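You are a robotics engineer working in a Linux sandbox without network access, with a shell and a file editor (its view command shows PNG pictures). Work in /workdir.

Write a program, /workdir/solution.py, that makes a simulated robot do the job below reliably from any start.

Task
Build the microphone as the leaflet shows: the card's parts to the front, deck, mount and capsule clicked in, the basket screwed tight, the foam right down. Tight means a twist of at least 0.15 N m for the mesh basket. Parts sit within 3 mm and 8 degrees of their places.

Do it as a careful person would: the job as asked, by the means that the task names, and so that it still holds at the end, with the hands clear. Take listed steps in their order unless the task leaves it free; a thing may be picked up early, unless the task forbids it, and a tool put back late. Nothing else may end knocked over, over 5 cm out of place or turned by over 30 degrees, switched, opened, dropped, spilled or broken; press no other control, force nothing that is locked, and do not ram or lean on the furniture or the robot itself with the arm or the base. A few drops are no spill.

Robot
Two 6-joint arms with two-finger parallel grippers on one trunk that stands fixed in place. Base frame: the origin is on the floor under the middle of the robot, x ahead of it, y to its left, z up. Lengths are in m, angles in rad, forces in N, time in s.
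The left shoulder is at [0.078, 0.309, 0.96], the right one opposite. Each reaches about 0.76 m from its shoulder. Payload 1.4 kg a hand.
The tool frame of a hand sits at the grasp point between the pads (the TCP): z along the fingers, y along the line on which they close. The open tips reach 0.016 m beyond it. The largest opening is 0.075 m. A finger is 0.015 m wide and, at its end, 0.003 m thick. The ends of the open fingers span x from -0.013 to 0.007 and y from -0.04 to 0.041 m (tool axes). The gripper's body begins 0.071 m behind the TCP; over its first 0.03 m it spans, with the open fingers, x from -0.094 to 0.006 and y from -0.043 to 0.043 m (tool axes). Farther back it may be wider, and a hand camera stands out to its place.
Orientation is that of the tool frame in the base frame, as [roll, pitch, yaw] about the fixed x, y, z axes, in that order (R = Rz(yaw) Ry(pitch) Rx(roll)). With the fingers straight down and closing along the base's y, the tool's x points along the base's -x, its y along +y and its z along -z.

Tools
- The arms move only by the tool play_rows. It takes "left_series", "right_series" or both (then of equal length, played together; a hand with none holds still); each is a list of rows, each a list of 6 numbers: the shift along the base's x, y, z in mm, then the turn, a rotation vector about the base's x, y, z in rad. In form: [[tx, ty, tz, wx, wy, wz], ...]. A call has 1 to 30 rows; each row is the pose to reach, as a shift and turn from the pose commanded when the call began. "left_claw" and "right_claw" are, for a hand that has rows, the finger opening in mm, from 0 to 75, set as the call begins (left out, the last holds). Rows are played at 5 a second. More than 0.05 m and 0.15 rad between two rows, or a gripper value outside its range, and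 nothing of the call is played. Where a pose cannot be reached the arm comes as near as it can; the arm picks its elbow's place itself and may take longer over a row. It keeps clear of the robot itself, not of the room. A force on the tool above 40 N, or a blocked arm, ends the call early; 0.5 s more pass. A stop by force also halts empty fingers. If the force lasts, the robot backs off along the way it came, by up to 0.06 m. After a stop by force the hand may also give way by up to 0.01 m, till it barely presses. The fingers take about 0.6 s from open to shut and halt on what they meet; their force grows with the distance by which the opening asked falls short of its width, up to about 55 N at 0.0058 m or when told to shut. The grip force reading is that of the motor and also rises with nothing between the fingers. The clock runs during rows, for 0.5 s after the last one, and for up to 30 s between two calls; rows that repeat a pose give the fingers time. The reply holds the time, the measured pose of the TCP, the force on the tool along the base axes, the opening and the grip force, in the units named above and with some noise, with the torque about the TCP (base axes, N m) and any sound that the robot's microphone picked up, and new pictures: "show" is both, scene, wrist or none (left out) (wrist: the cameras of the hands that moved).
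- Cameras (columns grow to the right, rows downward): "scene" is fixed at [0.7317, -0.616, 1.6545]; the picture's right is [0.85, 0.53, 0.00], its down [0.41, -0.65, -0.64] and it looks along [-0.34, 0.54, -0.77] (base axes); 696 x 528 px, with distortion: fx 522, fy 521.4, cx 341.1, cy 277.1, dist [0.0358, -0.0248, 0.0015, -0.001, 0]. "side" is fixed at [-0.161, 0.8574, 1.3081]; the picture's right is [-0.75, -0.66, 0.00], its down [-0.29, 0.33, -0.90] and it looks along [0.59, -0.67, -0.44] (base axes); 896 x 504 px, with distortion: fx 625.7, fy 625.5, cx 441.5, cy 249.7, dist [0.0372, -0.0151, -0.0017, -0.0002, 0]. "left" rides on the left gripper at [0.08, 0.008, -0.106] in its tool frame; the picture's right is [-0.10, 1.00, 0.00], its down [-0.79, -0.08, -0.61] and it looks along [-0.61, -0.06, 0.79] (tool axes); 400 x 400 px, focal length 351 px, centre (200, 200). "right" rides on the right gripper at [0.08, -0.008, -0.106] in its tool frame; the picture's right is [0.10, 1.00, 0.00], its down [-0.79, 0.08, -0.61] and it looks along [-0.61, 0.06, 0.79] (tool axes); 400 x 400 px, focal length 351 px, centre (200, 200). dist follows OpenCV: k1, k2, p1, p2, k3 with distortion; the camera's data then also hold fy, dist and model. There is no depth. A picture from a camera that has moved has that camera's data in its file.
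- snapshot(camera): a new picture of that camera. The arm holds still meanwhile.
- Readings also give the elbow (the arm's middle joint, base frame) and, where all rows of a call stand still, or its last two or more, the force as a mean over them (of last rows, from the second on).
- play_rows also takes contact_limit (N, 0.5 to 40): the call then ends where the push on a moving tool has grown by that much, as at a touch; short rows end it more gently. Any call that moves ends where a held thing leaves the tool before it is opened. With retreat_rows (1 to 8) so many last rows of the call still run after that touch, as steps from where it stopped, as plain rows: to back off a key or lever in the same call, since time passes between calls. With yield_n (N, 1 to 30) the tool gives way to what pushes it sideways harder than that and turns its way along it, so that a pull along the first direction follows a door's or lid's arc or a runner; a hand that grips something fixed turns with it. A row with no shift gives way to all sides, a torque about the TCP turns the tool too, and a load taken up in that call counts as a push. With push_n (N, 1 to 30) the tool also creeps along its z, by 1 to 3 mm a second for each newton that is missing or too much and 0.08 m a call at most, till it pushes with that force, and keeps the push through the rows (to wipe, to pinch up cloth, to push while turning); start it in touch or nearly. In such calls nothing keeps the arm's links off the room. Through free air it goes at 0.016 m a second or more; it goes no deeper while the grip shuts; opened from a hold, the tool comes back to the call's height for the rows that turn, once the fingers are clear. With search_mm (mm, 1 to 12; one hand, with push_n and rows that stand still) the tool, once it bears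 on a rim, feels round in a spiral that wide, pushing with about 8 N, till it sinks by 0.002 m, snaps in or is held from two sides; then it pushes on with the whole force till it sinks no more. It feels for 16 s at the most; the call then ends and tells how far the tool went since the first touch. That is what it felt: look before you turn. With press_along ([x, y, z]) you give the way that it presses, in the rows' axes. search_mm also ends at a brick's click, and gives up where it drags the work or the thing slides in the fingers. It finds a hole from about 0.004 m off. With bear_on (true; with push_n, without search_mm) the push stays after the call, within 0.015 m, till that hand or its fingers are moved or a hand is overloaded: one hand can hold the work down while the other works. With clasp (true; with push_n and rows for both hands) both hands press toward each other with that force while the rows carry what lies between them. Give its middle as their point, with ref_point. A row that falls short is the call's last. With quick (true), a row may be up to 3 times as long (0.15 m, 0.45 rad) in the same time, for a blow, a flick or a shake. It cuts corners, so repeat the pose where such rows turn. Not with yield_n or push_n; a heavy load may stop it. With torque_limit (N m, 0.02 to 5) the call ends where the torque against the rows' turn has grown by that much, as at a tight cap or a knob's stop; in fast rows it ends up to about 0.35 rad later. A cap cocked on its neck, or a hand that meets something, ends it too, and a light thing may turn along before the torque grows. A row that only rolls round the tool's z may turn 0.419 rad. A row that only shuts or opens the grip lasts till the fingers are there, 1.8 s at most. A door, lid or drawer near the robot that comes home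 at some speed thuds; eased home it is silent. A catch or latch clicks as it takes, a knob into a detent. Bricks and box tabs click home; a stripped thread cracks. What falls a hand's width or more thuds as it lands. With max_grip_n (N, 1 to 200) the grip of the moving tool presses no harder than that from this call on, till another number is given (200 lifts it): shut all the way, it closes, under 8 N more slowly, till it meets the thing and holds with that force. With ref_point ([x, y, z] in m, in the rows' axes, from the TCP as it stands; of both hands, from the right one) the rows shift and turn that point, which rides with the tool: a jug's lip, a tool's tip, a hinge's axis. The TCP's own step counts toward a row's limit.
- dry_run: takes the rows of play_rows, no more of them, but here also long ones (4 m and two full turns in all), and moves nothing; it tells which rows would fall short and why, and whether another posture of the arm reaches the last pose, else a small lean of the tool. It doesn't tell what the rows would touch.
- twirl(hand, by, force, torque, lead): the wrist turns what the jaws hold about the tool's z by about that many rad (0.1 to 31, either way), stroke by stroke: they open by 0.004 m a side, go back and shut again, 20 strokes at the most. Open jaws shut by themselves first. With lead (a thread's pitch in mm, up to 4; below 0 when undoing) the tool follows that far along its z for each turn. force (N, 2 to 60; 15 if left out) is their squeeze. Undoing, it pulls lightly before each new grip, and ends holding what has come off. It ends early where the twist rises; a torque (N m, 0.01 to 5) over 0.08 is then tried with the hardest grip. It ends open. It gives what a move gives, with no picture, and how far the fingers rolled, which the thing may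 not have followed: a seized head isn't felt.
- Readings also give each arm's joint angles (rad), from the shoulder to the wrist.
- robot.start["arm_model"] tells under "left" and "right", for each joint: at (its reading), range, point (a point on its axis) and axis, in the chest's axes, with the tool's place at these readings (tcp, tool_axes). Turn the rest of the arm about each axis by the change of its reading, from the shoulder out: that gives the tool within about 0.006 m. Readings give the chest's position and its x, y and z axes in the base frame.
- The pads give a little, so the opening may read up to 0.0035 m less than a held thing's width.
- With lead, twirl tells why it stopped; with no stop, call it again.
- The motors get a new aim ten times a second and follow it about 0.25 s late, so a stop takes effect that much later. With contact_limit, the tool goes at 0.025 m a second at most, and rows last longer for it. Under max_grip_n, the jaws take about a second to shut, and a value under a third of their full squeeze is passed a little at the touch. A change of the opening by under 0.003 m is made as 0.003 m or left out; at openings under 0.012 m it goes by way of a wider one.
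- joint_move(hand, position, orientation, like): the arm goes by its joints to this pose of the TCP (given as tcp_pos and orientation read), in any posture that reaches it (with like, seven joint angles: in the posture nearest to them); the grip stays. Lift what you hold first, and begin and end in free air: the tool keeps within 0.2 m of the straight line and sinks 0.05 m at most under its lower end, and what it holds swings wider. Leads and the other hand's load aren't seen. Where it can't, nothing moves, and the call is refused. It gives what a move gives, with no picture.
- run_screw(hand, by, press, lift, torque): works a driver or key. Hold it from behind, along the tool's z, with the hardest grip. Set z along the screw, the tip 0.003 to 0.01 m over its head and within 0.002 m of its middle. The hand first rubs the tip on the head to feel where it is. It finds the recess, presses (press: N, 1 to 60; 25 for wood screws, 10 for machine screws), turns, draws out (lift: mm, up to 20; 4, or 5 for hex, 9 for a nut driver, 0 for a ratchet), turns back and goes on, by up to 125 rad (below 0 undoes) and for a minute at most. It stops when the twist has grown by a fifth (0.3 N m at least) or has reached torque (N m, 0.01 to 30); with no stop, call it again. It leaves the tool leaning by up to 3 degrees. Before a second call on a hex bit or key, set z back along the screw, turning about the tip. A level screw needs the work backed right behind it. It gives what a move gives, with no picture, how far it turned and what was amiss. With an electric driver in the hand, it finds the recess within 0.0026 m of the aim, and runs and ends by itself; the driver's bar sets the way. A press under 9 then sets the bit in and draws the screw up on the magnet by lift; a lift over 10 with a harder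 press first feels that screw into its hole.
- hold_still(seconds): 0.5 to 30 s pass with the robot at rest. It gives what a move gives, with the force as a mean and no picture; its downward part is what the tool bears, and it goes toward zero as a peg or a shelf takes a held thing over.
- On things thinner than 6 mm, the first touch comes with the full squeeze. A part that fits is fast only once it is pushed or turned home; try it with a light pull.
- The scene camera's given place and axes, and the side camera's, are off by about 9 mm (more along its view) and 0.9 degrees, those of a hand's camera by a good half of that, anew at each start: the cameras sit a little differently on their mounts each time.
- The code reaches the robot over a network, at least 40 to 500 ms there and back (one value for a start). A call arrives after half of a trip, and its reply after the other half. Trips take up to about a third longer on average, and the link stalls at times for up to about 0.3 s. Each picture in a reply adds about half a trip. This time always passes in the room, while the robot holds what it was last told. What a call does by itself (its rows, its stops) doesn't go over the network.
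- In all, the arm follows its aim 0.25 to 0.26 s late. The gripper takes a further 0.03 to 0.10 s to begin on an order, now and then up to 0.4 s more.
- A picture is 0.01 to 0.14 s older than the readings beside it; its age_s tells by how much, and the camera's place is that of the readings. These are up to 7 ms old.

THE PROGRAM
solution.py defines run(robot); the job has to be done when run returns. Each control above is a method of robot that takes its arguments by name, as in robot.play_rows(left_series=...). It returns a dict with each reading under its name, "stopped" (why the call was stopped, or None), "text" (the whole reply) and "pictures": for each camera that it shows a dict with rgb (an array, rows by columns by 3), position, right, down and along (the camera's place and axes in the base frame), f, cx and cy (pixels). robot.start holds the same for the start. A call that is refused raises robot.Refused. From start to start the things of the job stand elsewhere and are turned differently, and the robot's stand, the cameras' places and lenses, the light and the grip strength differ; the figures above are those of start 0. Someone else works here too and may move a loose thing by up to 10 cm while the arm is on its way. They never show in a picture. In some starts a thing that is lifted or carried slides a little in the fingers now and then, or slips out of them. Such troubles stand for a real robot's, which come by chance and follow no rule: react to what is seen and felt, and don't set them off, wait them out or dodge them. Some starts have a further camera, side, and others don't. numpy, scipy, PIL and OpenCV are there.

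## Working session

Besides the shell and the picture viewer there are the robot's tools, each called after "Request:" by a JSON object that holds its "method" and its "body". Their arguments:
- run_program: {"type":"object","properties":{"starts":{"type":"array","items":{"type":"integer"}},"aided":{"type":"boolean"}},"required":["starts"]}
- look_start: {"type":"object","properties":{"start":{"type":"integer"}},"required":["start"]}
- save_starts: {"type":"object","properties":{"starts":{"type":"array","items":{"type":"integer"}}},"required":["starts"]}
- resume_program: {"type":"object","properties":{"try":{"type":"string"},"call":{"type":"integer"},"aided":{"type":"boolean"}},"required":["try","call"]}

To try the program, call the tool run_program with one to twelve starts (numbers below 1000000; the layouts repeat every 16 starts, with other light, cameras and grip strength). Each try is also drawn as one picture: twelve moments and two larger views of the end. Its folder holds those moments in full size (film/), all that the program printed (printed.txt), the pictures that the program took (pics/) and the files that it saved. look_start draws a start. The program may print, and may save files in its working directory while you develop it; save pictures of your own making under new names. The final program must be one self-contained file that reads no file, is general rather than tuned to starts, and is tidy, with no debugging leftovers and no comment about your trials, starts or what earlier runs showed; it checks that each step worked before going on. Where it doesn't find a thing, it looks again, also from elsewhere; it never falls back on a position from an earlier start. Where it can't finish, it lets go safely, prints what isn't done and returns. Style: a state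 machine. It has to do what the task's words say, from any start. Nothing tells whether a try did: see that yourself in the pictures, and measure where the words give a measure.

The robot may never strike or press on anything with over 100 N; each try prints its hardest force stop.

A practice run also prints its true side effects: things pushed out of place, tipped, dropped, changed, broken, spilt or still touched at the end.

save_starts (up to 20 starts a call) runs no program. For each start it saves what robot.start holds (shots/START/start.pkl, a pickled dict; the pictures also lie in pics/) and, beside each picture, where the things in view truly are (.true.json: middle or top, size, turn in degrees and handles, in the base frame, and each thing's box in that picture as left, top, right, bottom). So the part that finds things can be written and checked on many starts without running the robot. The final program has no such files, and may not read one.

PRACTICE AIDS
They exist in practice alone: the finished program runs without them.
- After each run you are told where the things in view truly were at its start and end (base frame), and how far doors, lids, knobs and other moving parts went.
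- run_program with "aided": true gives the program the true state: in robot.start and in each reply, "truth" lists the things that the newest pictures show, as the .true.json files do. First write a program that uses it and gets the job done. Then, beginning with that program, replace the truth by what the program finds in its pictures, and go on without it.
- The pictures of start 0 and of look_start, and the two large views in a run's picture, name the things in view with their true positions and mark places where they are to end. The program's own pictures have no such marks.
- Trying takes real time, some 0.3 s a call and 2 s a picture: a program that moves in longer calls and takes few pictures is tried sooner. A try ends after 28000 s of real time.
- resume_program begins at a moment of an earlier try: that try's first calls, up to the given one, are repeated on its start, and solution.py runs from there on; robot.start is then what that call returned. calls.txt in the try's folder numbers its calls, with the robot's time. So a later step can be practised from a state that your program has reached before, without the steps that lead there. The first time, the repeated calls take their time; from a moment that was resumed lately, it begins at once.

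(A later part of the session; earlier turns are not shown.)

```bash
cd /workdir && cat src/m6_parts.py src/mb_scout.py; ls runs/052_start93 | head -80 | tr '\n' ' '
```

```text
# ----------------------------------------------------------------------------- the kit

ALL_ROUND = np.arange(12) * np.pi / 6
ACROSS_WIDTH, ACROSS_FACES = np.array([0.5, -0.5]) * np.pi, np.array([0, np.pi])
TIP_HALF = 0.0068


class Holds(NamedTuple):
    """Tool poses in a part's frame, with the width between the fingers and a penalty for each."""
    poses: np.ndarray
    widths: np.ndarray
    penalties: np.ndarray


def hold_poses(azimuth, tilt, along, height):
    """Tool poses with the middle of the fingertips at a height, and so far beyond the part's axis."""
    axes = tool_axes(azimuth, tilt)
    tips = np.stack(np.broadcast_arrays(along * np.cos(azimuth), along * np.sin(azimuth), height), -1)
    return frame(tips - axes[..., 2] * FINGER_TIP, axes)


def hold_rows(width, azimuth, tilt, along, height, penalty):
    return [(pose, width / 1e3, penalty) for pose in hold_poses(azimuth, tilt, along, height)]


def from_above(width, azimuths, floor, overlap, penalty=0.0):
    """Holds whose fingers come down to a floor and cover so much of the part above it; lengths in mm."""
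    azimuth, tilt = grid(azimuths, np.radians(np.arange(-30, 51, 10)))
    along = overlap / 2e3 * np.tan(tilt - 0.3)
    return hold_rows(width, azimuth, tilt, along, floor / 1e3 + TIP_HALF * np.abs(np.sin(tilt)), penalty)


def from_aside(width, azimuths, height, past, penalty=0.0, sides=(-1, 1)):
    """Holds whose fingers reach so far past the part's axis at a height; lengths in mm."""
    azimuth, side, tilt = grid(azimuths, sides, np.radians(np.arange(50, 111, 10)))
    along = side * (past / 1e3 - TIP_HALF * np.abs(np.cos(tilt)))
    return hold_rows(width, azimuth, side * tilt, along, np.full(len(tilt), height / 1e3), penalty)


def moved(holds, motions, penalty=0.0):
    """The holds, and their images under motions that leave the gripped faces the same."""
    return holds + [(motion @ pose, width, own + penalty) for motion in motions for pose, width, own in holds]


def post(radius, low, high, pose=np.eye(4)):
    return Block(pose @ frame(Z * (low + high) / 2e3), np.array([radius, radius, (high - low) / 2]) / 1e3, True)


def brick(x, y, z):
    return box_between(*np.transpose([limits(extent) for extent in (x, y, z)]) / 1e3)


def tipped(shape, angle=90, roll=0):
    """The pose of a shape on the ground at the origin, rolled about its axis and then tipped forward; in degrees."""
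    pose = turned(X, np.radians(angle)) @ turned(Z, np.radians(roll)) @ frame(-shape.centre)
    return shifted(pose, -Z * transform(pose, shape.corners)[:, 2].min())


class Mark:
    """A dark rectangle in a round face at the top of a part, and the turns that change nothing else; in mm."""

    def __init__(self, half, surround, height, contrast, turns):
        points = np.transpose(grid(*(np.linspace(-a, a, 19) for a in surround), [height]))
        points = points[norm(points[:, :2] / surround) <= 1]
        inside = (np.abs(points[:, :2]) < half).all(1)
        self.points, self.weights = points / 1e3, ~inside / (~inside).sum() - inside / inside.sum()
        self.area, self.contrast, self.turns = 4e-6 * np.prod(half), contrast, np.array(turns)


class Ends:
    """Tells a part's ends apart: in like patches of points on the one, the brightness is rougher than a limit.

    flip turns the part end for end, and so takes these patches to the smooth end.
    """

    def __init__(self, patches, normals, limit, flip):
        self.patches, self.normals, self.limit, self.flip = patches / 1e3, normals, limit, flip
        trends = np.c_[np.ones(patches.shape[1]), patches[0]]
        self.without_trend = np.eye(len(trends)) - trends @ np.linalg.pinv(trends, 1e-9)

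    def _roughness(self, view, scene, pose):
        local = inverse(view.camera.pose()) @ pose
        points = transform(local, self.patches.reshape(-1, 3)).reshape(self.patches.shape)
        pixels, middles = view.project(points), points.mean(1)
        depth = cast(view.rays(pixels.reshape(-1, 2)), scene)[0].reshape(pixels.shape[:2])
        facing = -((self.normals @ local[:3, :3].T) * unit(middles)).sum(1)
        shown = (view.shows(pixels) & (depth > points[..., 2] - 0.004)).all(1) & (facing > np.maximum(0.35, 8 * norm(middles) ** 2))
        if pixels[shown, :, 0].size < 40:
            return 0.0
        brightness = np.log(read_pixels(view.image.mean(2), pixels[shown]) + 0.06)
        return np.log((brightness @ self.without_trend).std(1).mean() / self.limit + 0.01)

    def evidence(self, views, things, pose):
        """Above 0 where the views speak for this pose, below 0 where they have the part end for end."""
        scenes = [(view, scene_in(view, [*things, *view.fingers])) for view in views]
        return sum(self._roughness(*scene, pose) - self._roughness(*scene, pose @ self.flip) for scene in scenes)


class Part:
    """One part of the microphone: how it looks, how to hold it and where it belongs.

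    turns lists the poses that leave it unchanged, rests the ways it is laid on level ground, leans the other
    ways it may lie there, nests its places on the board. It sits on its base at the height seat. On the way
    there it passes the mouths of its guides at those heights above the seat, and from engaged downward it stays
    in them by itself; all three in mm. It is gripped with the force squeeze, or only up to its width if that
    is 0, and clicks in at the force click.
    """

    def __init__(self, name, shape, hull, holds, turns, rests, base=None, seat=0, mouths=(0,), engaged=0, squeeze=25,
                 click=0, weight=0, nests=(), leans=(), mark=None, ends=None):
        self.name, self.shape, self.hull, self.turns, self.rests = name, shape, hull, np.array(turns), rests
        self.holds = Holds(*map(np.array, zip(*holds)))
        self.base, self.seat, self.mouths, self.engaged = base, seat / 1e3, np.array(mouths) / 1e3, engaged / 1e3
        self.squeeze, self.click, self.weight = squeeze, click, weight
        self.nests, self.leans, self.mark, self.ends = nests, leans, mark, ends
        self.skin = np.vstack([block.skin() for block in hull])
        self.round = len(turns) > 2
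        self.pose = None

    def home(self):
        return self.base.pose @ frame(Z * self.seat)

    def middle(self):
        return transform(self.pose, self.shape.centre)

    def is_guided(self):
        """Whether the part stands in line with its home, no higher than the first of its mouths."""
        if not self.base or self.base.pose is None or self.pose is None:
            return False
        local = inverse(self.home()) @ self.likest(self.pose, self.home())
        return norm(local[:2, 3]) < 0.008 and local[2, 2] > 0.95 and -0.006 < local[2, 3] < self.mouths[0] + 0.004

    def rise(self):
        """How far the part stands above its home."""
        return (inverse(self.home()) @ self.likest(self.pose, self.home()))[2, 3]

    def way_home(self):
        """Poses on the part's way down through its guides."""
        return self.home() @ frame(Z * np.arange(0, self.mouths[0] + 0.003, 0.002)[:, None])

    def balls(self, pose):
        return np.c_[transform(pose, self.skin), np.zeros(len(self.skin))]

    def likest(self, pose, model):
        """The same pose of the part, described as nearly like a model pose as its symmetry allows."""
        poses = pose @ self.turns
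        pose = poses[(poses[:, :3, :3] * model[:3, :3]).sum((1, 2)).argmax()]
        return pose @ turned(Z, heading((inverse(pose) @ model)[:2, 0])) if self.round else pose


def end_for_end(length):
    return frame(Z * length / 1e3, about(X, np.pi))


def kit():
    """The parts in the leaflet's order."""
    standing, half_turns, all_turns = np.eye(4), turned(Z, ACROSS_FACES), turned(Z, ALL_ROUND)
    disc = frame(Z * 0.0273)
    slot = np.transpose(grid(np.linspace(-5.6, 5.6, 15), np.linspace(-3, 3, 9), [29]))
    outward = about(Z, np.arange(48) * np.pi / 24)[..., 0]
    mesh = 22.4 * outward[:, None] + Z * np.linspace(56, 64, 9)[:, None]
    foot = Part("foot", FOOT,
                [post(56, 0, 16.3), post(23, 16.3, 54), *(brick(x, 4.4, (54, 128)) for x in ((13.5, 18.4), (-18.4, -13.5)))],
                from_above(36.8, ACROSS_WIDTH, 98, 24), [standing], [standing], squeeze=55, weight=13.3)
    card = Part("card", CARD, [brick(16, 1.2, (0, 66)), brick(9.6, (-12.4, 0), (12, 43.4))],
                from_above(2.4, ACROSS_FACES, 52, 12) + from_above(32, ACROSS_WIDTH, 42, 20, 0.5)
                + [hold for height in (8, 15, 22, 30, 37, 44)
                   for hold in from_aside(32, ACROSS_WIDTH, height, min(7, 14.8 - height / 4.1), abs(height - 37) / 40)],
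                [standing], [tipped(CARD, 104), tipped(CARD, -90)],
                foot, 54, [74], 57, 20, nests=frame(RACK_PLACE, about(Z, ACROSS_WIDTH)),
                leans=[tipped(CARD, 52), tipped(CARD, 90, 58), tipped(CARD, 90, -58)])
    tube = Part("tube", TUBE, [post(23, 0, 80)],
                moved(from_above(45.8, ALL_ROUND, 54, 24) + from_above(45.8, ALL_ROUND, 65, 13, 1.5)
                      + from_aside(45.8, ALL_ROUND, 56, 12), [end_for_end(79.7)]),
                [*all_turns, *(all_turns @ end_for_end(79.7))], [standing, tipped(TUBE)], foot, 48, [80, 6])
    deck = Part("deck", DECK, [post(23, 0, 15.2), post(19.6, 15.2, 21.6)], from_above(45.6, ALL_ROUND, 8, 8),
                half_turns, [standing], tube, 74, [6], 2, 55, 24,
                leans=[tipped(DECK, 180)], mark=Mark((8.3, 5.8), (10.3, 10.3), 21, 0.4, turned(Z, np.radians(np.arange(-90, 90, 1.5)))))
    mount = Part("mount", MOUNT, [brick(8, 5.5, (0, 29))],
                 from_above(16, ACROSS_WIDTH, 16, 12) + from_above(11, ACROSS_FACES, 16, 12)
                 + moved(from_aside(16, ACROSS_WIDTH, 21, 3.7) + from_aside(11, ACROSS_FACES, 21, 6), [end_for_end(29)]),
                 half_turns, [standing, tipped(MOUNT), tipped(MOUNT, 90, 90)], deck, 10, [12], 5, 50, 18,
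                 mark=Mark((4.3, 1.7), (7.5, 4.6), 29, 0.25, [standing, end_for_end(29)]),
                 ends=Ends(slot[None], Z[None], 0.085, end_for_end(29)))
    capsule = Part("capsule", CAPSULE, [post(16, -4.8, 4.8, disc @ turned(X, np.pi / 2)), brick(7, 4.7, (0, 13))],
                   from_above(32, ACROSS_WIDTH, 19, 16) + from_above(9.6, ACROSS_FACES, 24, 16, 0.5)
                   + moved(from_aside(32, ACROSS_WIDTH, 27, 3),
                           disc @ turned(Y, np.radians([-40, -20, 20, 40, 140, 160, 180, 200, 220])) @ inverse(disc), 1.0),
                   half_turns, [tipped(CAPSULE)], mount, 21, [8], 4, 40, 18,
                   nests=[frame(HOLDER_PLACE + Z * 0.0035, about(Z, np.pi / 2))])
    basket = Part("basket", BASKET, [post(23, 0, 70)],
                  from_above(45, ALL_ROUND, 40, 20) + moved(from_aside(45, ALL_ROUND, 42, 12), [end_for_end(66)]),
                  all_turns, [standing, tipped(BASKET)], deck, 16, [59, 5.6], 6.5, 14,
                  ends=Ends(mesh, outward, 0.13, end_for_end(68)))
    foam = Part("foam", FOAM, [post(29, 0, 64)], from_above(57.6, ALL_ROUND, 30, 20) + from_aside(57.6, ALL_ROUND, 35, 14),
                all_turns, [standing, tipped(FOAM)], basket, 16, [54], 46, 0)
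    return [foot, card, tube, deck, mount, capsule, basket, foam]


# ----------------------------------------------------------------------------- looking round

WORKPLACE = np.array([0.45, -0.06, MAT])
SEARCHED = np.array([[-0.16, -0.42, 0], [0.13, 0.42, 0]])
SEARCH_ORDER = ("foam", "tube", "foot", "card", "basket", "deck", "capsule", "mount")


def in_open_view(cameras, points):
    """Which points each camera pose shows beside and between its fingers, and how far off they are."""
    local = transform(inverse(cameras), points)
    u, v = np.moveaxis(local[..., :2] / np.maximum(local[..., 2:], 1e-3) * 351 + 200, -1, 0)
    inside = (local[..., 2] > 0) & (np.abs(u - 200) < 180) & (v > 20)
    return inside & ((v < 150) | ((np.abs(u - 200) < 70) & (v < 290))), norm(local)


def patch(low, high, step=0.03):
    """Points at the height of the parts, between two corners on the ground."""
    x, y = grid(*(np.linspace(a, b, 2 + int((b - a) / step)) for a, b in zip(low[:2], high[:2])))
    return np.c_[x, y, 0 * x + MAT + 0.02]


class Scout:
    """Searches the bench with the hands' cameras."""

    def __init__(self, hands):
        self.hands, self.bench, self.rig = hands, hands.bench, hands.rig

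    def view_from(self, arm, q):
        self.hands.go(arm, q)
        return self.bench.views(arm)[0]

    def free_arms(self):
        """The arms that hold nothing, one after the other, each with wide fingers and the bench to itself."""
        for arm in self.rig.arms.values():
            if not arm.held:
                self.hands.get_ready(arm)
                yield arm

    def overview(self):
        """One view from high up for each hand."""
        views = []
        for arm in self.free_arms():
            side = np.sign(SHOULDER[arm.hand][1])
            q, sight = camera_poses(arm, WORKPLACE - Y * side * 0.06, (0.42, 0.5), (200, 110), 6000)
            roll = np.abs((arm.pose(q) @ arm.camera_seat())[:, 2, 0])
            cost = roll - 3 * sight @ unit([0.3, -side, -1.1]) + 10 * (self.bench.space(arm).clearance(q) < 0.03)
            views += self.view_from(arm, q[cost.argmin()])
        return views

    def cover(self, points, count, distances=(0.27, 0.42)):
        """So many views for each free hand, which between them show these points."""
        views, seen = [], np.zeros(len(points))
        for arm in self.free_arms():
            own = np.where((points[:, 1] - points[:, 1].mean()) * np.sign(SHOULDER[arm.hand][1]) > -0.05, 1, 0.3)
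            targets = points[RANDOM.choice(len(points), 24, p=own / own.sum())]
            q = np.vstack([camera_poses(arm, target, distances, (200, 95), 300)[0] for target in targets])
            q = q[self.bench.space(arm).clearance(q) > 0.03]
            cameras = arm.pose(q) @ arm.camera_seat()
            shown, far = in_open_view(cameras, points)
            steep = cameras[:, 2, 3:] - points[:, 2] > 0.55 * far
            worth = shown * steep * np.minimum(1, np.mean(distances) / far) ** 4 * own
            for _ in range(count if len(q) else 0):
                best = (24 * worth @ 0.3 ** seen / len(points) - travel(arm.joints(), q)).argmax()
                views += self.view_from(arm, q[best])
                seen += worth[best]
                worth[travel(q[best], q) < 0.08] *= 0.3
        return views

    def nests(self, part):
        """The places off the ground where a part can be."""
        nests = [self.bench.board @ nest for nest in part.nests]
        return np.array(nests + list(part.way_home() if part.base in self.bench.built and part in self.bench.lost else ()))

    def survey(self):
        """Calibrate the arms, and find the furniture and the parts. Returns the parts that remain doubtful."""
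        bench = self.bench
        views = self.overview()
        views += self.cover(transform(find_board(views), patch((-0.13, -0.39), (0.13, 0.39)) - Z * MAT), 5)
        fit, agreement = bench.calibrate(views)
        if agreement <= GOOD_CALIBRATION:
            for arm in self.rig.arms.values():
                arm.errors = Unknown(ARM_ERROR_SPREAD, ARM_ERROR_MEAN)
            raise Trouble("the mat does not show clearly")
        fit.learn(*(arm.errors for arm in self.rig.arms.values()))
        finder = bench.finder(views, bench.parts)
        leaflet = finder.find_leaflet(bench.board)
        if leaflet.agreement > 0.6:
            bench.leaflet = leaflet.pose
            finder.accept(LEAFLET, leaflet.pose)
        corners, doubtful = transform(bench.board, SEARCHED)[:, :2], []
        for part in sorted(bench.parts, key=lambda part: SEARCH_ORDER.index(part.name)):
            sighting = finder.find(part, *corners, self.nests(part))
            part.pose = sighting.pose
            if sighting.is_sure():
                finder.accept(part.shape, part.pose)
            else:
                doubtful.append(part)
        tall = UNSEEN_ROOM[2:] if bench.leaflet is None else [block.moved(bench.leaflet) for block in LEAFLET_HULL]
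        bench.furniture = [TABLE_TOP, *(block.moved(bench.board) for block in BOARD_HULL), *finder.devices(bench.board), *tall]
        return doubtful

    def locate(self, part):
        """Search for a part round its last known place, then all over the bench, then round the best guess."""
        bench, place = self.bench, part.middle()
        wanted, sought = (bench.built, bench.microphone()) if part is bench.foot else ([part], part)
        for reach, count in ((0.14, 2), (None, 4), (0.05, 2)):
            low, high = transform(bench.board, SEARCHED * 1.1) if reach is None else (place - reach, place + reach)
            views = bench.steady(self.cover(patch(low, high), count, (0.27, 0.42) if reach is None else (0.2, 0.36)))
            sighting = bench.finder(views, wanted).find(sought, low[:2], high[:2], self.nests(part))
            place = transform(sighting.pose, sought.shape.centre)
            if sighting.is_sure():
                bench.place(part, sighting.pose)
                return
        raise Trouble(f"the {part.name} is nowhere to be seen")

    def face(self, part):
        """Bring the nearer hand's camera to see a part of the microphone from its front or back. Returns that arm."""
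        arm = min(self.rig.arms.values(), key=lambda arm: norm(SHOULDER[arm.hand] - part.middle()))
        self.hands.get_ready(arm)
        other = self.rig.other(arm)
        return self.hands.watch(other, transform(part.home(), part.shape.centre), [other.pose()], self.bench.foot.pose[:3, 0])

    def tell_ends(self, part):
        """Look at the ends of the lying mount, to see which one has the slot."""
        blocks, evidence = self.bench.blocks([part]), 0.0
        for end in (part.pose @ part.ends.flip, part.pose):
            target, options = transform(end, part.ends.patches.mean((0, 1))), []
            for arm in self.rig.arms.values():
                q, sight = camera_poses(arm, target, (0.14, 0.3), (200, 130), 4000)
                eyes = (arm.pose(q) @ arm.camera_seat())[:, :3, 3]
                lines = target + (eyes - target) * np.linspace(0.03, 0.6, 30)[:, None, None]
                open_ = np.min([block.distance(lines).min(0) for block in blocks], 0) > 0.001
                worth = -(sight @ end[:3, 2]) / norm(eyes - target) ** 2 * open_ * (Space(arm, blocks).clearance(q) > 0.025)
                options += [(worth.max(), arm, q[worth.argmax()])] if len(q) else []
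            worth, arm, q = max(options, key=lambda option: option[0])
            if worth > 7:
                self.hands.get_ready(arm)
                finder = self.bench.finder(self.bench.steady(self.view_from(arm, q)), [part])
                sighting = finder.refine(part.shape, part.pose, AT_REST, FROM_AFAR)
                if sighting.agreement < GOOD_MATCH:
                    raise Lost(part)
                evidence += part.ends.evidence(finder.views, finder.things, sighting.pose)
                if evidence > 0.6:
                    break
        if evidence < 0:
            part.pose = part.pose @ part.ends.flip
c0031_locate.state c0043_choose.state c0043_take.state c0060_set_down.state c0067_choose.state c0067_take.state c0079_set_down.state c0088_choose.state c0088_take.state c0103_insert.state c0124_check.state c0130_choose.state c0130_take.state c0142_recover.state c0145_locate.state c0156_choose.state c0156_take.state c0176_insert.state c0210_check.state c0214_choose.state c0214_take.state c0235_insert.state c0251_check.state c0256_choose.state c0256_take.state c0267_insert.state c0302_check.state c0306_choose.state c0306_take.state c0321_insert.state c0337_check.state c0341_choose.state c0341_take.state c0358_insert.state c0360_recover.state c0363_choose.state c0363_insert.state c0363_locate.state c0363_take.state c0364_recover.state c0367_choose.state c0367_locate.state c0367_set_down.state c0367_take.state c0377_choose.state c0377_take.state c0380_recover.state c0383_locate.state c0397_choose.state c0397_take.state c0415_insert.state c0457_check.state c0462_tighten.state c0663_check.state c0666_choose.state c0666_take.state c0694_insert.state c0715_check.state c0720_finish.state calls.txt ex.pkl ex0048.jpg ex0067.jpg ex0071.jpg ex0081.jpg ex0088.jpg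 ex0092.jpg ex0093.jpg ex0108.jpg ex0119.jpg ex0130.jpg ex0133.jpg ex0134.jpg ex0161.jpg ex0181.jpg ex0186.jpg ex0204.jpg ex0214.jpg ex0217.jpg ex0239.jpg 
```

```bash
cd /workdir && cat src/m7_find.py; grep -n "ends" dev/trace.py
```

```text
# ----------------------------------------------------------------------------- finding things

COLOUR_LOW, COLOUR_STEP = np.array([-1.5, -1.9, -2.7, 0]), np.array([0.1, 0.1, 0.3, 0.06])
COLOUR_BINS = (34, 32, 14, 7)
COARSE_PIXELS = np.stack(np.meshgrid(np.arange(0, 400, 2), np.arange(0, LOWEST_ROW, 2)), -1)
SIGHT_LINES = unit(np.array([v for v in itertools.product(range(-2, 3), repeat=3) if np.abs(v).max() == 2]))
DEVICE_TOP = 0.836
AT_REST = np.array([0.004, 0.004, 0.0004, 0.004, 0.004, 0.08])
IN_NEST = np.array([0.001, 0.001, 0.0005, 0.02, 0.02, 0.03])
LEANING = np.array([0.003, 0.003, 0.002, 0.08, 0.08, 0.08])


@functools.cache
def surface(shape, count=400):
    """Evenly spread points on a shape with their normals and materials, the sight lines open to them, and its area."""
    triangles, normals = (np.vstack([getattr(solid, name) for solid in shape.solids]) for name in ("triangles", "facing"))
    materials = np.concatenate([np.full(len(solid.facing), solid.material) for solid in shape.solids])
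    areas = np.cumsum(norm(np.cross(triangles[:, 1] - triangles[:, 0], triangles[:, 2] - triangles[:, 0])) / 2)
    which, a, b = Halton(3, seed=0).random(3 * count).T
    which = np.searchsorted(areas, which * areas[-1])
    points = np.einsum("kn,nkj->nj", [1 - np.sqrt(a), np.sqrt(a) * b, np.sqrt(a) * (1 - b)], triangles[which])
    bare = ~np.any([solid.contains(points + normals[which] * 1e-5) for solid in shape.solids], 0)
    points, which = points[bare][:count], which[bare][:count]
    eyes = shape.centre + SIGHT_LINES * 10 * shape.radius
    open_ = [(cast(points - eye, [(shape, frame(-eye))])[0] > 0.999) | (((eye - points) * normals[which]).sum(1) < 0)
             for eye in eyes]
    return np.float32(points), np.float32(normals[which]), materials[which], np.array(open_), areas[-1] * bare.mean()


def colour_density(colours, material):
    """How likely these colours are on a material, which a sheen may make paler and lighter."""
    plain, spread = np.float32(COLOURS[MATERIALS[material]])
    sheen = plain * np.float32([0.55, 0.55, 1, 1]) + np.float32([0, 0, 0.4, 0])
    return sum(0.036 * share / spread.prod() * (1 + (((colours - middle) / spread) ** 2).sum(-1) / 5) ** -4.5
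               for share, middle in ((0.8, plain), (0.2, sheen)))


class Evidence:
    """How much likelier some views get when a shape is added to the things that are already placed."""

    def __init__(self, views, things):
        self.views = views
        self.eyes = np.array([view.camera.pose() for view in views])
        colours = np.array([view.colours[:LOWEST_ROW] for view in views])
        cells = np.clip(((colours - COLOUR_LOW) / COLOUR_STEP).astype(int), 0, np.array(COLOUR_BINS) - 1)
        cells = np.ravel_multi_index(np.moveaxis(cells, -1, 0), COLOUR_BINS)
        counts = np.bincount(cells.ravel(), minlength=np.prod(COLOUR_BINS)).reshape(COLOUR_BINS) / cells.size
        self.colours = colours
        self.common = np.float32(gaussian_filter(counts, 0.6).ravel() / COLOUR_STEP.prod() + 0.003)[cells]
        self.depth, self.usual = np.full(cells.shape, np.inf, np.float32), self.common.copy()
        self._odds = {}
        for k, view in enumerate(views):
            self._paint(k, [*things, *view.fingers])

    def _paint(self, k, things):
        view = self.views[k]
        depth, _, material, _ = cast(view.rays(COARSE_PIXELS.reshape(-1, 2)), scene_in(view, things))
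        depth, material = (a.reshape(COARSE_PIXELS.shape[:2]).repeat(2, 0).repeat(2, 1) for a in (depth, material))
        front = depth < self.depth[k]
        self.depth[k][front], self.usual[k][front] = depth[front], self.common[k][front]
        for kind in set(np.unique(material[front])) - {0}:
            where = front & (material == kind)
            self.usual[k][where] = (self.common[k][where] + colour_density(self.colours[k][where], kind)) / 2

    def add(self, thing):
        for k in range(len(self.views)):
            self._paint(k, [thing])
        self._odds = {}

    def odds(self, shape):
        """For each view and each of the shape's materials, the log odds of every pixel; and those materials."""
        if shape not in self._odds:
            kinds = np.unique([solid.material for solid in shape.solids])
            ratios = [colour_density(self.colours, kind) / self.usual for kind in kinds if kind]
            ratios = [np.max(ratios, 0).clip(min=1)] * (0 in kinds) + ratios
            self._odds = {shape: (np.log(np.clip(np.stack(ratios, 1), 0.1, 12)), kinds)}
        return self._odds[shape]

    def guess(self, shape, poses, count, leniency=0):
        """The log odds of a shape in many poses, reckoned from so many points of its surface; each pixel gains the leniency."""
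        points, normals, materials, open_, area = surface(shape)
        points, normals, count = points[:count], normals[:count], min(count, len(points))
        odds, kinds = self.odds(shape)
        layer = np.searchsorted(kinds, materials[:count]) * odds[0, 0].size
        total = np.zeros(len(poses))
        for k, view in enumerate(self.views):
            local = np.float32(inverse(self.eyes[k]) @ poses)
            middle = transform(local, shape.centre)
            rows = np.nonzero((np.abs(middle[:, :2]).max(1) < 0.57 * middle[:, 2] + shape.radius) & (middle[:, 2] > 0.03))[0]
            local = local[rows]
            eye = inverse(local)[:, :3, 3]
            x, y, z = np.moveaxis(local[:, :3, :3] @ points.T + local[:, :3, 3:], 1, 0)
            z = np.maximum(z, 0.02)
            u, v = (np.rint(a / z * np.float32(view.focal) + np.float32(c)).astype(np.int32) for a, c in zip((x, y), view.centre))
            shown = (u >= 0) & (u < 400) & (v >= 0) & (v < LOWEST_ROW)
            pixel = (v * 400 + u) * shown
            shown &= open_[((eye - shape.centre) @ SIGHT_LINES.T).argmax(1), :count] & (z < self.depth[k].take(pixel) + 0.004)
            size = np.maximum(np.float32(eye) @ normals.T - (points * normals).sum(1), 0) / (z * z * z)
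            total[rows] += ((odds[k].take(pixel + layer) + leniency) * size * shown).sum(1) * view.focal ** 2 * area / count
        return total

    def weigh(self, shape, pose):
        """The log odds of a shape in one pose, and the number of pixels that it shows with, for each view."""
        odds, kinds = self.odds(shape)
        result = np.zeros((len(self.views), 2))
        for k, view in enumerate(self.views):
            local = inverse(self.eyes[k]) @ pose
            corners = view.project(transform(local, shape.corners))
            low, high = (np.clip(c, 0, (400, LOWEST_ROW)).astype(int) for c in (corners.min(0), corners.max(0) + 1))
            step = 1 + int(np.sqrt((high - low).prod()) / 70)
            u, v = grid(*(np.arange(a, b, step) for a, b in zip(low, high)))
            depth, _, material, _ = cast(view.rays(np.c_[u, v]), [(shape, local)])
            shown = depth < self.depth[k, v, u] + 0.004
            result[k] = np.array([odds[k, np.searchsorted(kinds, material[shown]), v[shown], u[shown]].sum(), shown.sum()]) * step ** 2
        return result.T

    def darkness(self, mark, poses):
        """How much the pictures speak for a dark mark in each of these poses, in pixels."""
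        total = np.zeros(len(poses))
        for k, view in enumerate(self.views):
            local = transform(inverse(self.eyes[k]) @ poses, mark.points)
            pixels, middle = view.project(local), local.mean(1)
            shown = (view.shows(pixels) & (local[..., 2] < read_pixels(self.depth[k].clip(max=9), pixels) + 0.004)).all(1)
            facing = np.maximum(-((poses[:, :3, 2] @ self.eyes[k][:3, :3]) * middle).sum(1), 0)
            contrast = read_pixels(np.ascontiguousarray(view.colours[..., 2]), pixels) @ mark.weights
            total += shown * mark.area * facing * view.focal ** 2 / middle[:, 2] ** 3 * (contrast / mark.contrast - 0.5)
        return total

    def climb(self, shape, poses, spread, rounds, count, constrain=lambda poses: poses):
        """Improve each pose by ever smaller random nudges. Returns them, best first."""
        random = np.random.default_rng(0)
        for scale in np.geomspace(1, 0.2, rounds):
            nudges = random.normal(size=(12, len(poses), 6)) * spread * scale
            nudges[0] = 0
            trials = constrain(nudged(poses @ frame(shape.centre), nudges) @ frame(-shape.centre))
            scores = self.guess(shape, trials.reshape(-1, 4, 4), count).reshape(len(nudges), -1)
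            poses = trials[scores.argmax(0), np.arange(len(poses))]
        return poses[np.argsort(-scores.max(0))]


def distinct(poses, turns, pivot, apart, angle, count):
    """The first few poses that differ from each other by a shift of the pivot or by a turn."""
    chosen = []
    while len(poses) and len(chosen) < count:
        chosen.append(poses[0])
        alike = np.einsum("nij,tij->nt", poses[:, :3, :3], (poses[0] @ turns)[:, :3, :3]).max(1) >= 1 + 2 * np.cos(angle) - 1e-9
        poses = poses[~alike | (norm(transform(poses, pivot) - transform(poses[0], pivot)) > apart)]
    return np.array(chosen)


def attitudes(part, rests):
    """The different poses at the origin that these rests of a part come to, turned all round."""
    poses = np.vstack([turned(Z, ALL_ROUND) @ rest for rest in rests])
    return distinct(poses, part.turns, ORIGIN, 0.1, 0.3, len(poses))


class Sighting(NamedTuple):
    """A pose with its log odds, its size in pixels and the share of its edges that the pictures have."""
    pose: np.ndarray
    odds: float
    size: float
    agreement: float

    def is_sure(self):
        return self.agreement > 0.58 and self.odds > 0.1 * self.size > 15

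    def merit(self):
        return (max(self.odds, 0) + 0.3 * self.size) * self.agreement ** 1.5


class Finder:
    """Finds where a part lies on the bench, from some views."""

    def __init__(self, views, things, shelves):
        self.views, self.things, self.shelves = views, list(things), shelves
        self.evidence = Evidence(views, things)

    def ground(self, points):
        """The height of what lies under these points."""
        height = np.full(points.shape[:-1], TABLE)
        for shelf in self.shelves:
            over = shelf.distance(points * [1, 1, 0] + Z * shelf.pose[2, 3]) < 0
            height[over] = np.maximum(height[over], shelf.top())
        return height

    def grounded(self, shape, poses):
        points = transform(poses, shape.outer)
        return shifted(poses, Z * (self.ground(points) - points[..., 2]).max(-1)[..., None])

    def overlap(self, shape, poses):
        """The share of a shape that would lie inside the things already placed, in each pose."""
        points = transform(poses, (surface(shape)[0][:12] + shape.centre) / 2)
        inside = np.zeros(points.shape[:-1], bool)
        for thing in self.things:
            local = transform(inverse(thing.pose()), points)
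            near = norm(local - thing.shape.centre) < thing.shape.radius
            inside[near] |= np.any([solid.contains(local[near]) for solid in thing.shape.solids], 0)
        return inside.mean(-1)

    def candidates(self, part, low, high):
        """Likely poses of a part whose middle lies between two corners on the ground."""
        shape, evidence = part.shape, self.evidence
        step = np.clip(shape.radius / 3.5, 0.006, 0.02)
        x, y = grid(*(np.arange(a, b + step, step) for a, b in zip(low, high)))
        places = np.c_[x, y, 0 * x]
        places = frame(places + Z * self.ground(places)[:, None])
        ways = attitudes(part, [*part.rests, *part.leans])
        poses = places[:, None] @ ways[np.random.default_rng(0).integers(len(ways), size=(len(x), 2))]
        poses = poses.reshape(-1, 4, 4)
        poses = poses[np.argsort(-evidence.guess(shape, poses, 16, 0.7))[:1500]]
        poses = poses[np.lexsort([-evidence.guess(shape, poses, 64, 0.7), self.overlap(shape, poses) > 0.25])]
        peaks = transform(distinct(poses, part.turns, shape.centre, shape.radius, np.pi, 3), shape.centre)
        poses = (frame(peaks * [1, 1, 0])[:, None] @ ways).reshape(-1, 4, 4)
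        ground = functools.partial(self.grounded, shape)
        poses = evidence.climb(shape, poses, [step, step, 0, 0, 0, 0.25], 6, 100, ground)
        poses = poses[np.argsort(self.overlap(shape, poses) > 0.25, kind="stable")]
        level = distinct(poses, part.turns, shape.centre, 0.008, 0.6, 4)
        middle = frame(transform(level[0], shape.centre))
        level = np.vstack([level, middle @ turned(Z, [np.pi]) @ inverse(middle) @ level[0]])
        level = evidence.climb(shape, level, [0.003, 0.003, 0, 0, 0, 0.12], 8, 400, ground)
        leaning = evidence.climb(shape, np.vstack([level, level]), [0.004, 0.004, 0, 0.25, 0.25, 0.2], 14, 300, ground)
        return level, distinct(leaning, part.turns, shape.centre, 0.008, 0.4, 3)

    def refine(self, shape, pose, spread, stages=(7, 4, 2.5)):
        """The sighting that fits the edges best, near a pose."""
        shown = self.evidence.weigh(shape, pose)[1]
        thing = loose(pose, shape, spread, pivot=shape.centre)
        sights = [(self.views[k], [thing], [*self.things, *self.views[k].fingers]) for k in np.argsort(-shown)[:5] if shown[k]]
        fit = Fit(sights, thing.unknowns, stages)
        odds, size = self.evidence.weigh(shape, thing.pose()).sum(1)
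        return Sighting(rigid(thing.pose()), odds, size, fit.agreement(thing)[0])

    def find(self, part, low, high, nests=()):
        """The best sighting of a part between two corners on the ground, or in one of its nests."""
        level, leaning = self.candidates(part, low, high)
        options = [self.refine(part.shape, pose, AT_REST) for pose in level]
        options += [self.refine(part.shape, pose, IN_NEST) for pose in (self.likeliest(part, nests) if len(nests) else ())]
        best = max(options, key=Sighting.merit)
        tilted = [self.refine(part.shape, pose, LEANING) for pose in leaning]
        tilted = [s for s in tilted if abs((self.grounded(part.shape, s.pose) - s.pose)[2, 3]) < 0.004]
        tilted = max(tilted, key=Sighting.merit, default=best)
        askew = np.abs(tilted.pose[2, :3] - best.pose[2, :3]).max() > 0.07
        best = tilted if askew and tilted.merit() > 1.04 * best.merit() else best
        if part.mark:
            return best._replace(pose=self.by_mark(part, best.pose))
        if part.ends and part.ends.evidence(self.views, self.things, best.pose) < 0:
            pose = self.grounded(part.shape, best.pose @ part.ends.flip)
            return self.refine(part.shape, pose, LEANING if askew else AT_REST, (14, 7, 4, 2.5))
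        return best

    def by_mark(self, part, pose):
        """Of the poses that look alike but for the part's mark, the one with the mark where the pictures have it."""
        poses = pose @ part.mark.turns
        return poses[self.evidence.darkness(part.mark, poses).argmax()]

    def likeliest(self, part, poses):
        """A few different ones of these poses that suit the colours in the pictures best."""
        poses = poses[np.argsort(-self.evidence.guess(part.shape, poses, 200))]
        return distinct(poses, part.turns, part.shape.centre, 0.003, 0.12, 5)

    def find_leaflet(self, board):
        """The best sighting of the leaflet, which stands beside the board."""
        def best_near(poses):
            return max((self.refine(LEAFLET, pose, [0.02, 0.02, 0, 0, 0, 0.04], (20, 14, 9, 5, 2.5)) for pose in poses),
                       key=lambda sighting: sighting.agreement ** 6 * sighting.size)

        x, y, side = grid((-0.03, 0.015, 0.06), np.arange(0.47, 0.72, 0.025), (-1, 1))
        rough = best_near(board @ frame(np.c_[x, side * y, 0 * x + TABLE - MAT])).pose
        x, yaw = grid((-0.02, 0, 0.02), (-0.06, 0, 0.06))
        return best_near(rough @ frame(X * x[:, None], about(Z, yaw)))

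    def devices(self, board):
        """Blocks that cover whatever stands behind the board, from where the bare table ends."""
        xs, ys = np.arange(0.114, 0.22, 0.003), np.arange(-0.47, 0.48, 0.02)
        y, x = grid(ys, xs)
        points = transform(board, np.c_[x, y, 0 * x + TABLE - MAT])
        bare, seen = np.zeros((2, len(x)))
        for view, eye, depth in zip(self.views, self.evidence.eyes, self.evidence.depth):
            local = transform(inverse(eye), points)
            pixels = view.project(local)[:, None]
            shown = view.shows(pixels)[:, 0] & (local[:, 2] > 0) & (read_pixels(depth.clip(max=9), pixels)[:, 0] > local[:, 2])
            weight = shown * (eye[0, 3] < points[:, 0]) / local[:, 2] ** 2
            bare += weight * view.likeness(np.full(len(x), MATERIALS.index("table")), pixels)[:, 0]
            seen += weight
        taken = ((bare + 1) / (seen + 2) < 0.35).reshape(len(ys), len(xs))
        taken = taken & np.c_[taken[:, 2:], np.ones((len(ys), 2), bool)]
        taken[:, -1] = True
        known = (seen.reshape(taken.shape) > 0).mean(1) > 0.5
        blocks = []
        for low, high in itertools.pairwise((-1, -0.3, -0.15, 0, 0.15, 0.3, 1)):
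            near = known & (ys > low - 0.08) & (ys < high + 0.08)
            front = np.percentile(xs[taken.argmax(1)][near], 25) if near.sum() > 2 else xs[0]
            blocks.append(box_between((front - 0.007, low - 0.01, -0.05), (0.6, high + 0.01, DEVICE_TOP - MAT), board))
        return blocks

    def accept(self, shape, pose):
        self.things.append(fixed(pose, shape))
        self.evidence.add(self.things[-1])
77:wrap(Ends, 'evidence', lambda s, r, *a: f'  ends {r:.2f}' if r < 0.5 and r else '')
```

```bash
cd /workdir && cat dev/replay.py dev/pics.py; python3 dev/pics.py 052_start93 342 366; grep -n "BASKET" src/m4_shapes.py; sed -n '/^BASKET/,/^FOAM/p' src/m4_shapes.py
```

```text
"""usage: replay.py RUN [STATEFILE]: feeds a logged run's replies to the current code (as long as its calls are the same)."""
import glob,pickle,sys,os
for _f in sorted(glob.glob('/workdir/src/m*.py')): exec(compile(open(_f).read(),_f,'exec'))
os.makedirs('/tmp/rp',exist_ok=True);os.chdir('/tmp/rp')
exec(compile(open('/workdir/dev/trace.py').read(),'trace','exec'))
class Diverged(BaseException): pass
class Replay:
    class Refused(Exception): pass
    def __init__(s,run,state=None,strict=True):
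        s.d=pickle.load(open(f'/workdir/runs/{run}/log.pkl','rb'));s.n=0 if state is None else state['calls']-s.d['base'];s.strict=strict
        s.start=s.d['log'][s.n-1]['reply'] if s.n else s.d['start']
    def __getattr__(s,name):
        def f(**k):
            if s.n>=len(s.d['log']): raise Diverged('end')
            l=s.d['log'][s.n];s.n+=1
            if l['name']!=name or set(k)!=set(l['args']) or s.strict and any(np.shape(k[x])!=np.shape(l['args'][x]) for x in k): raise Diverged(s.n+s.d['base'])
            return l['reply']
        return f
def state_of(run,name): return pickle.load(open(glob.glob(f'/workdir/runs/{run}/c{name}*.state')[0],'rb'))
def job_at(run,name,strict=True):
    s=state_of(run,name);job=JOB[0]=Job(Replay(run,s,strict));return job,restore(job,s)
def play(job,state):
    try: job.run(state)
    except Diverged as e: print('diverged',e)
if __name__=='__main__' and len(sys.argv)>1 and sys.argv[0].endswith('replay.py'):
    if len(sys.argv)>2: play(*job_at(sys.argv[1],sys.argv[2]))
    else: JOB[0]=Job(Replay(sys.argv[1]));play(JOB[0],State.SURVEY)
    print(open('/tmp/rp/trace.txt').read())
"""usage: pics.py RUN a b [cols scale]: montage of the wrist pictures of these calls -> /tmp/m.png"""
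import pickle,sys,numpy as np,cv2
d=pickle.load(open(f'/workdir/runs/{sys.argv[1]}/log.pkl','rb'));ims=[]
for i in range(int(sys.argv[2]),int(sys.argv[3])+1):
    for h,p in (d['log'][i-1-d['base']]['reply'].get('pictures') or {}).items():
        im=cv2.rotate((255*(p['rgb'][:330,:,::-1]/255.)**.7).astype(np.uint8),cv2.ROTATE_180);cv2.putText(im,f'{i}{h[0]}',(4,14),0,.5,(0,255,255),1);ims.append(im)
c=int(sys.argv[4]) if len(sys.argv)>4 else min(3,len(ims));s=float(sys.argv[5]) if len(sys.argv)>5 else 1
ims+=[ims[0]*0]*(-len(ims)%c);cv2.imwrite('/tmp/m.png',cv2.resize(np.vstack([np.hstack(ims[k:k+c]) for k in range(0,len(ims),c)]),None,fx=s,fy=s,interpolation=cv2.INTER_AREA if s<1 else cv2.INTER_CUBIC))
146:BASKET = Shape(drum("steel", 22.9, 0, 14), lathed("mesh", [(22.5, 14), (22.5, 60), (20.5, 65), (17, 68), (6, 69.8)]),
BASKET = Shape(drum("steel", 22.9, 0, 14), lathed("mesh", [(22.5, 14), (22.5, 60), (20.5, 65), (17, 68), (6, 69.8)]),
               drum("any", 20, -0.05, 1))
FOAM = Shape(lathed("red", [(28.8, 0), (28.8, 50), (26.2, 58.2), (17.4, 63.2)]))
```

```bash
cd /workdir && python3 dev/pics.py 052_start93 342 404 4 1.0
```

```text
(no output)
```

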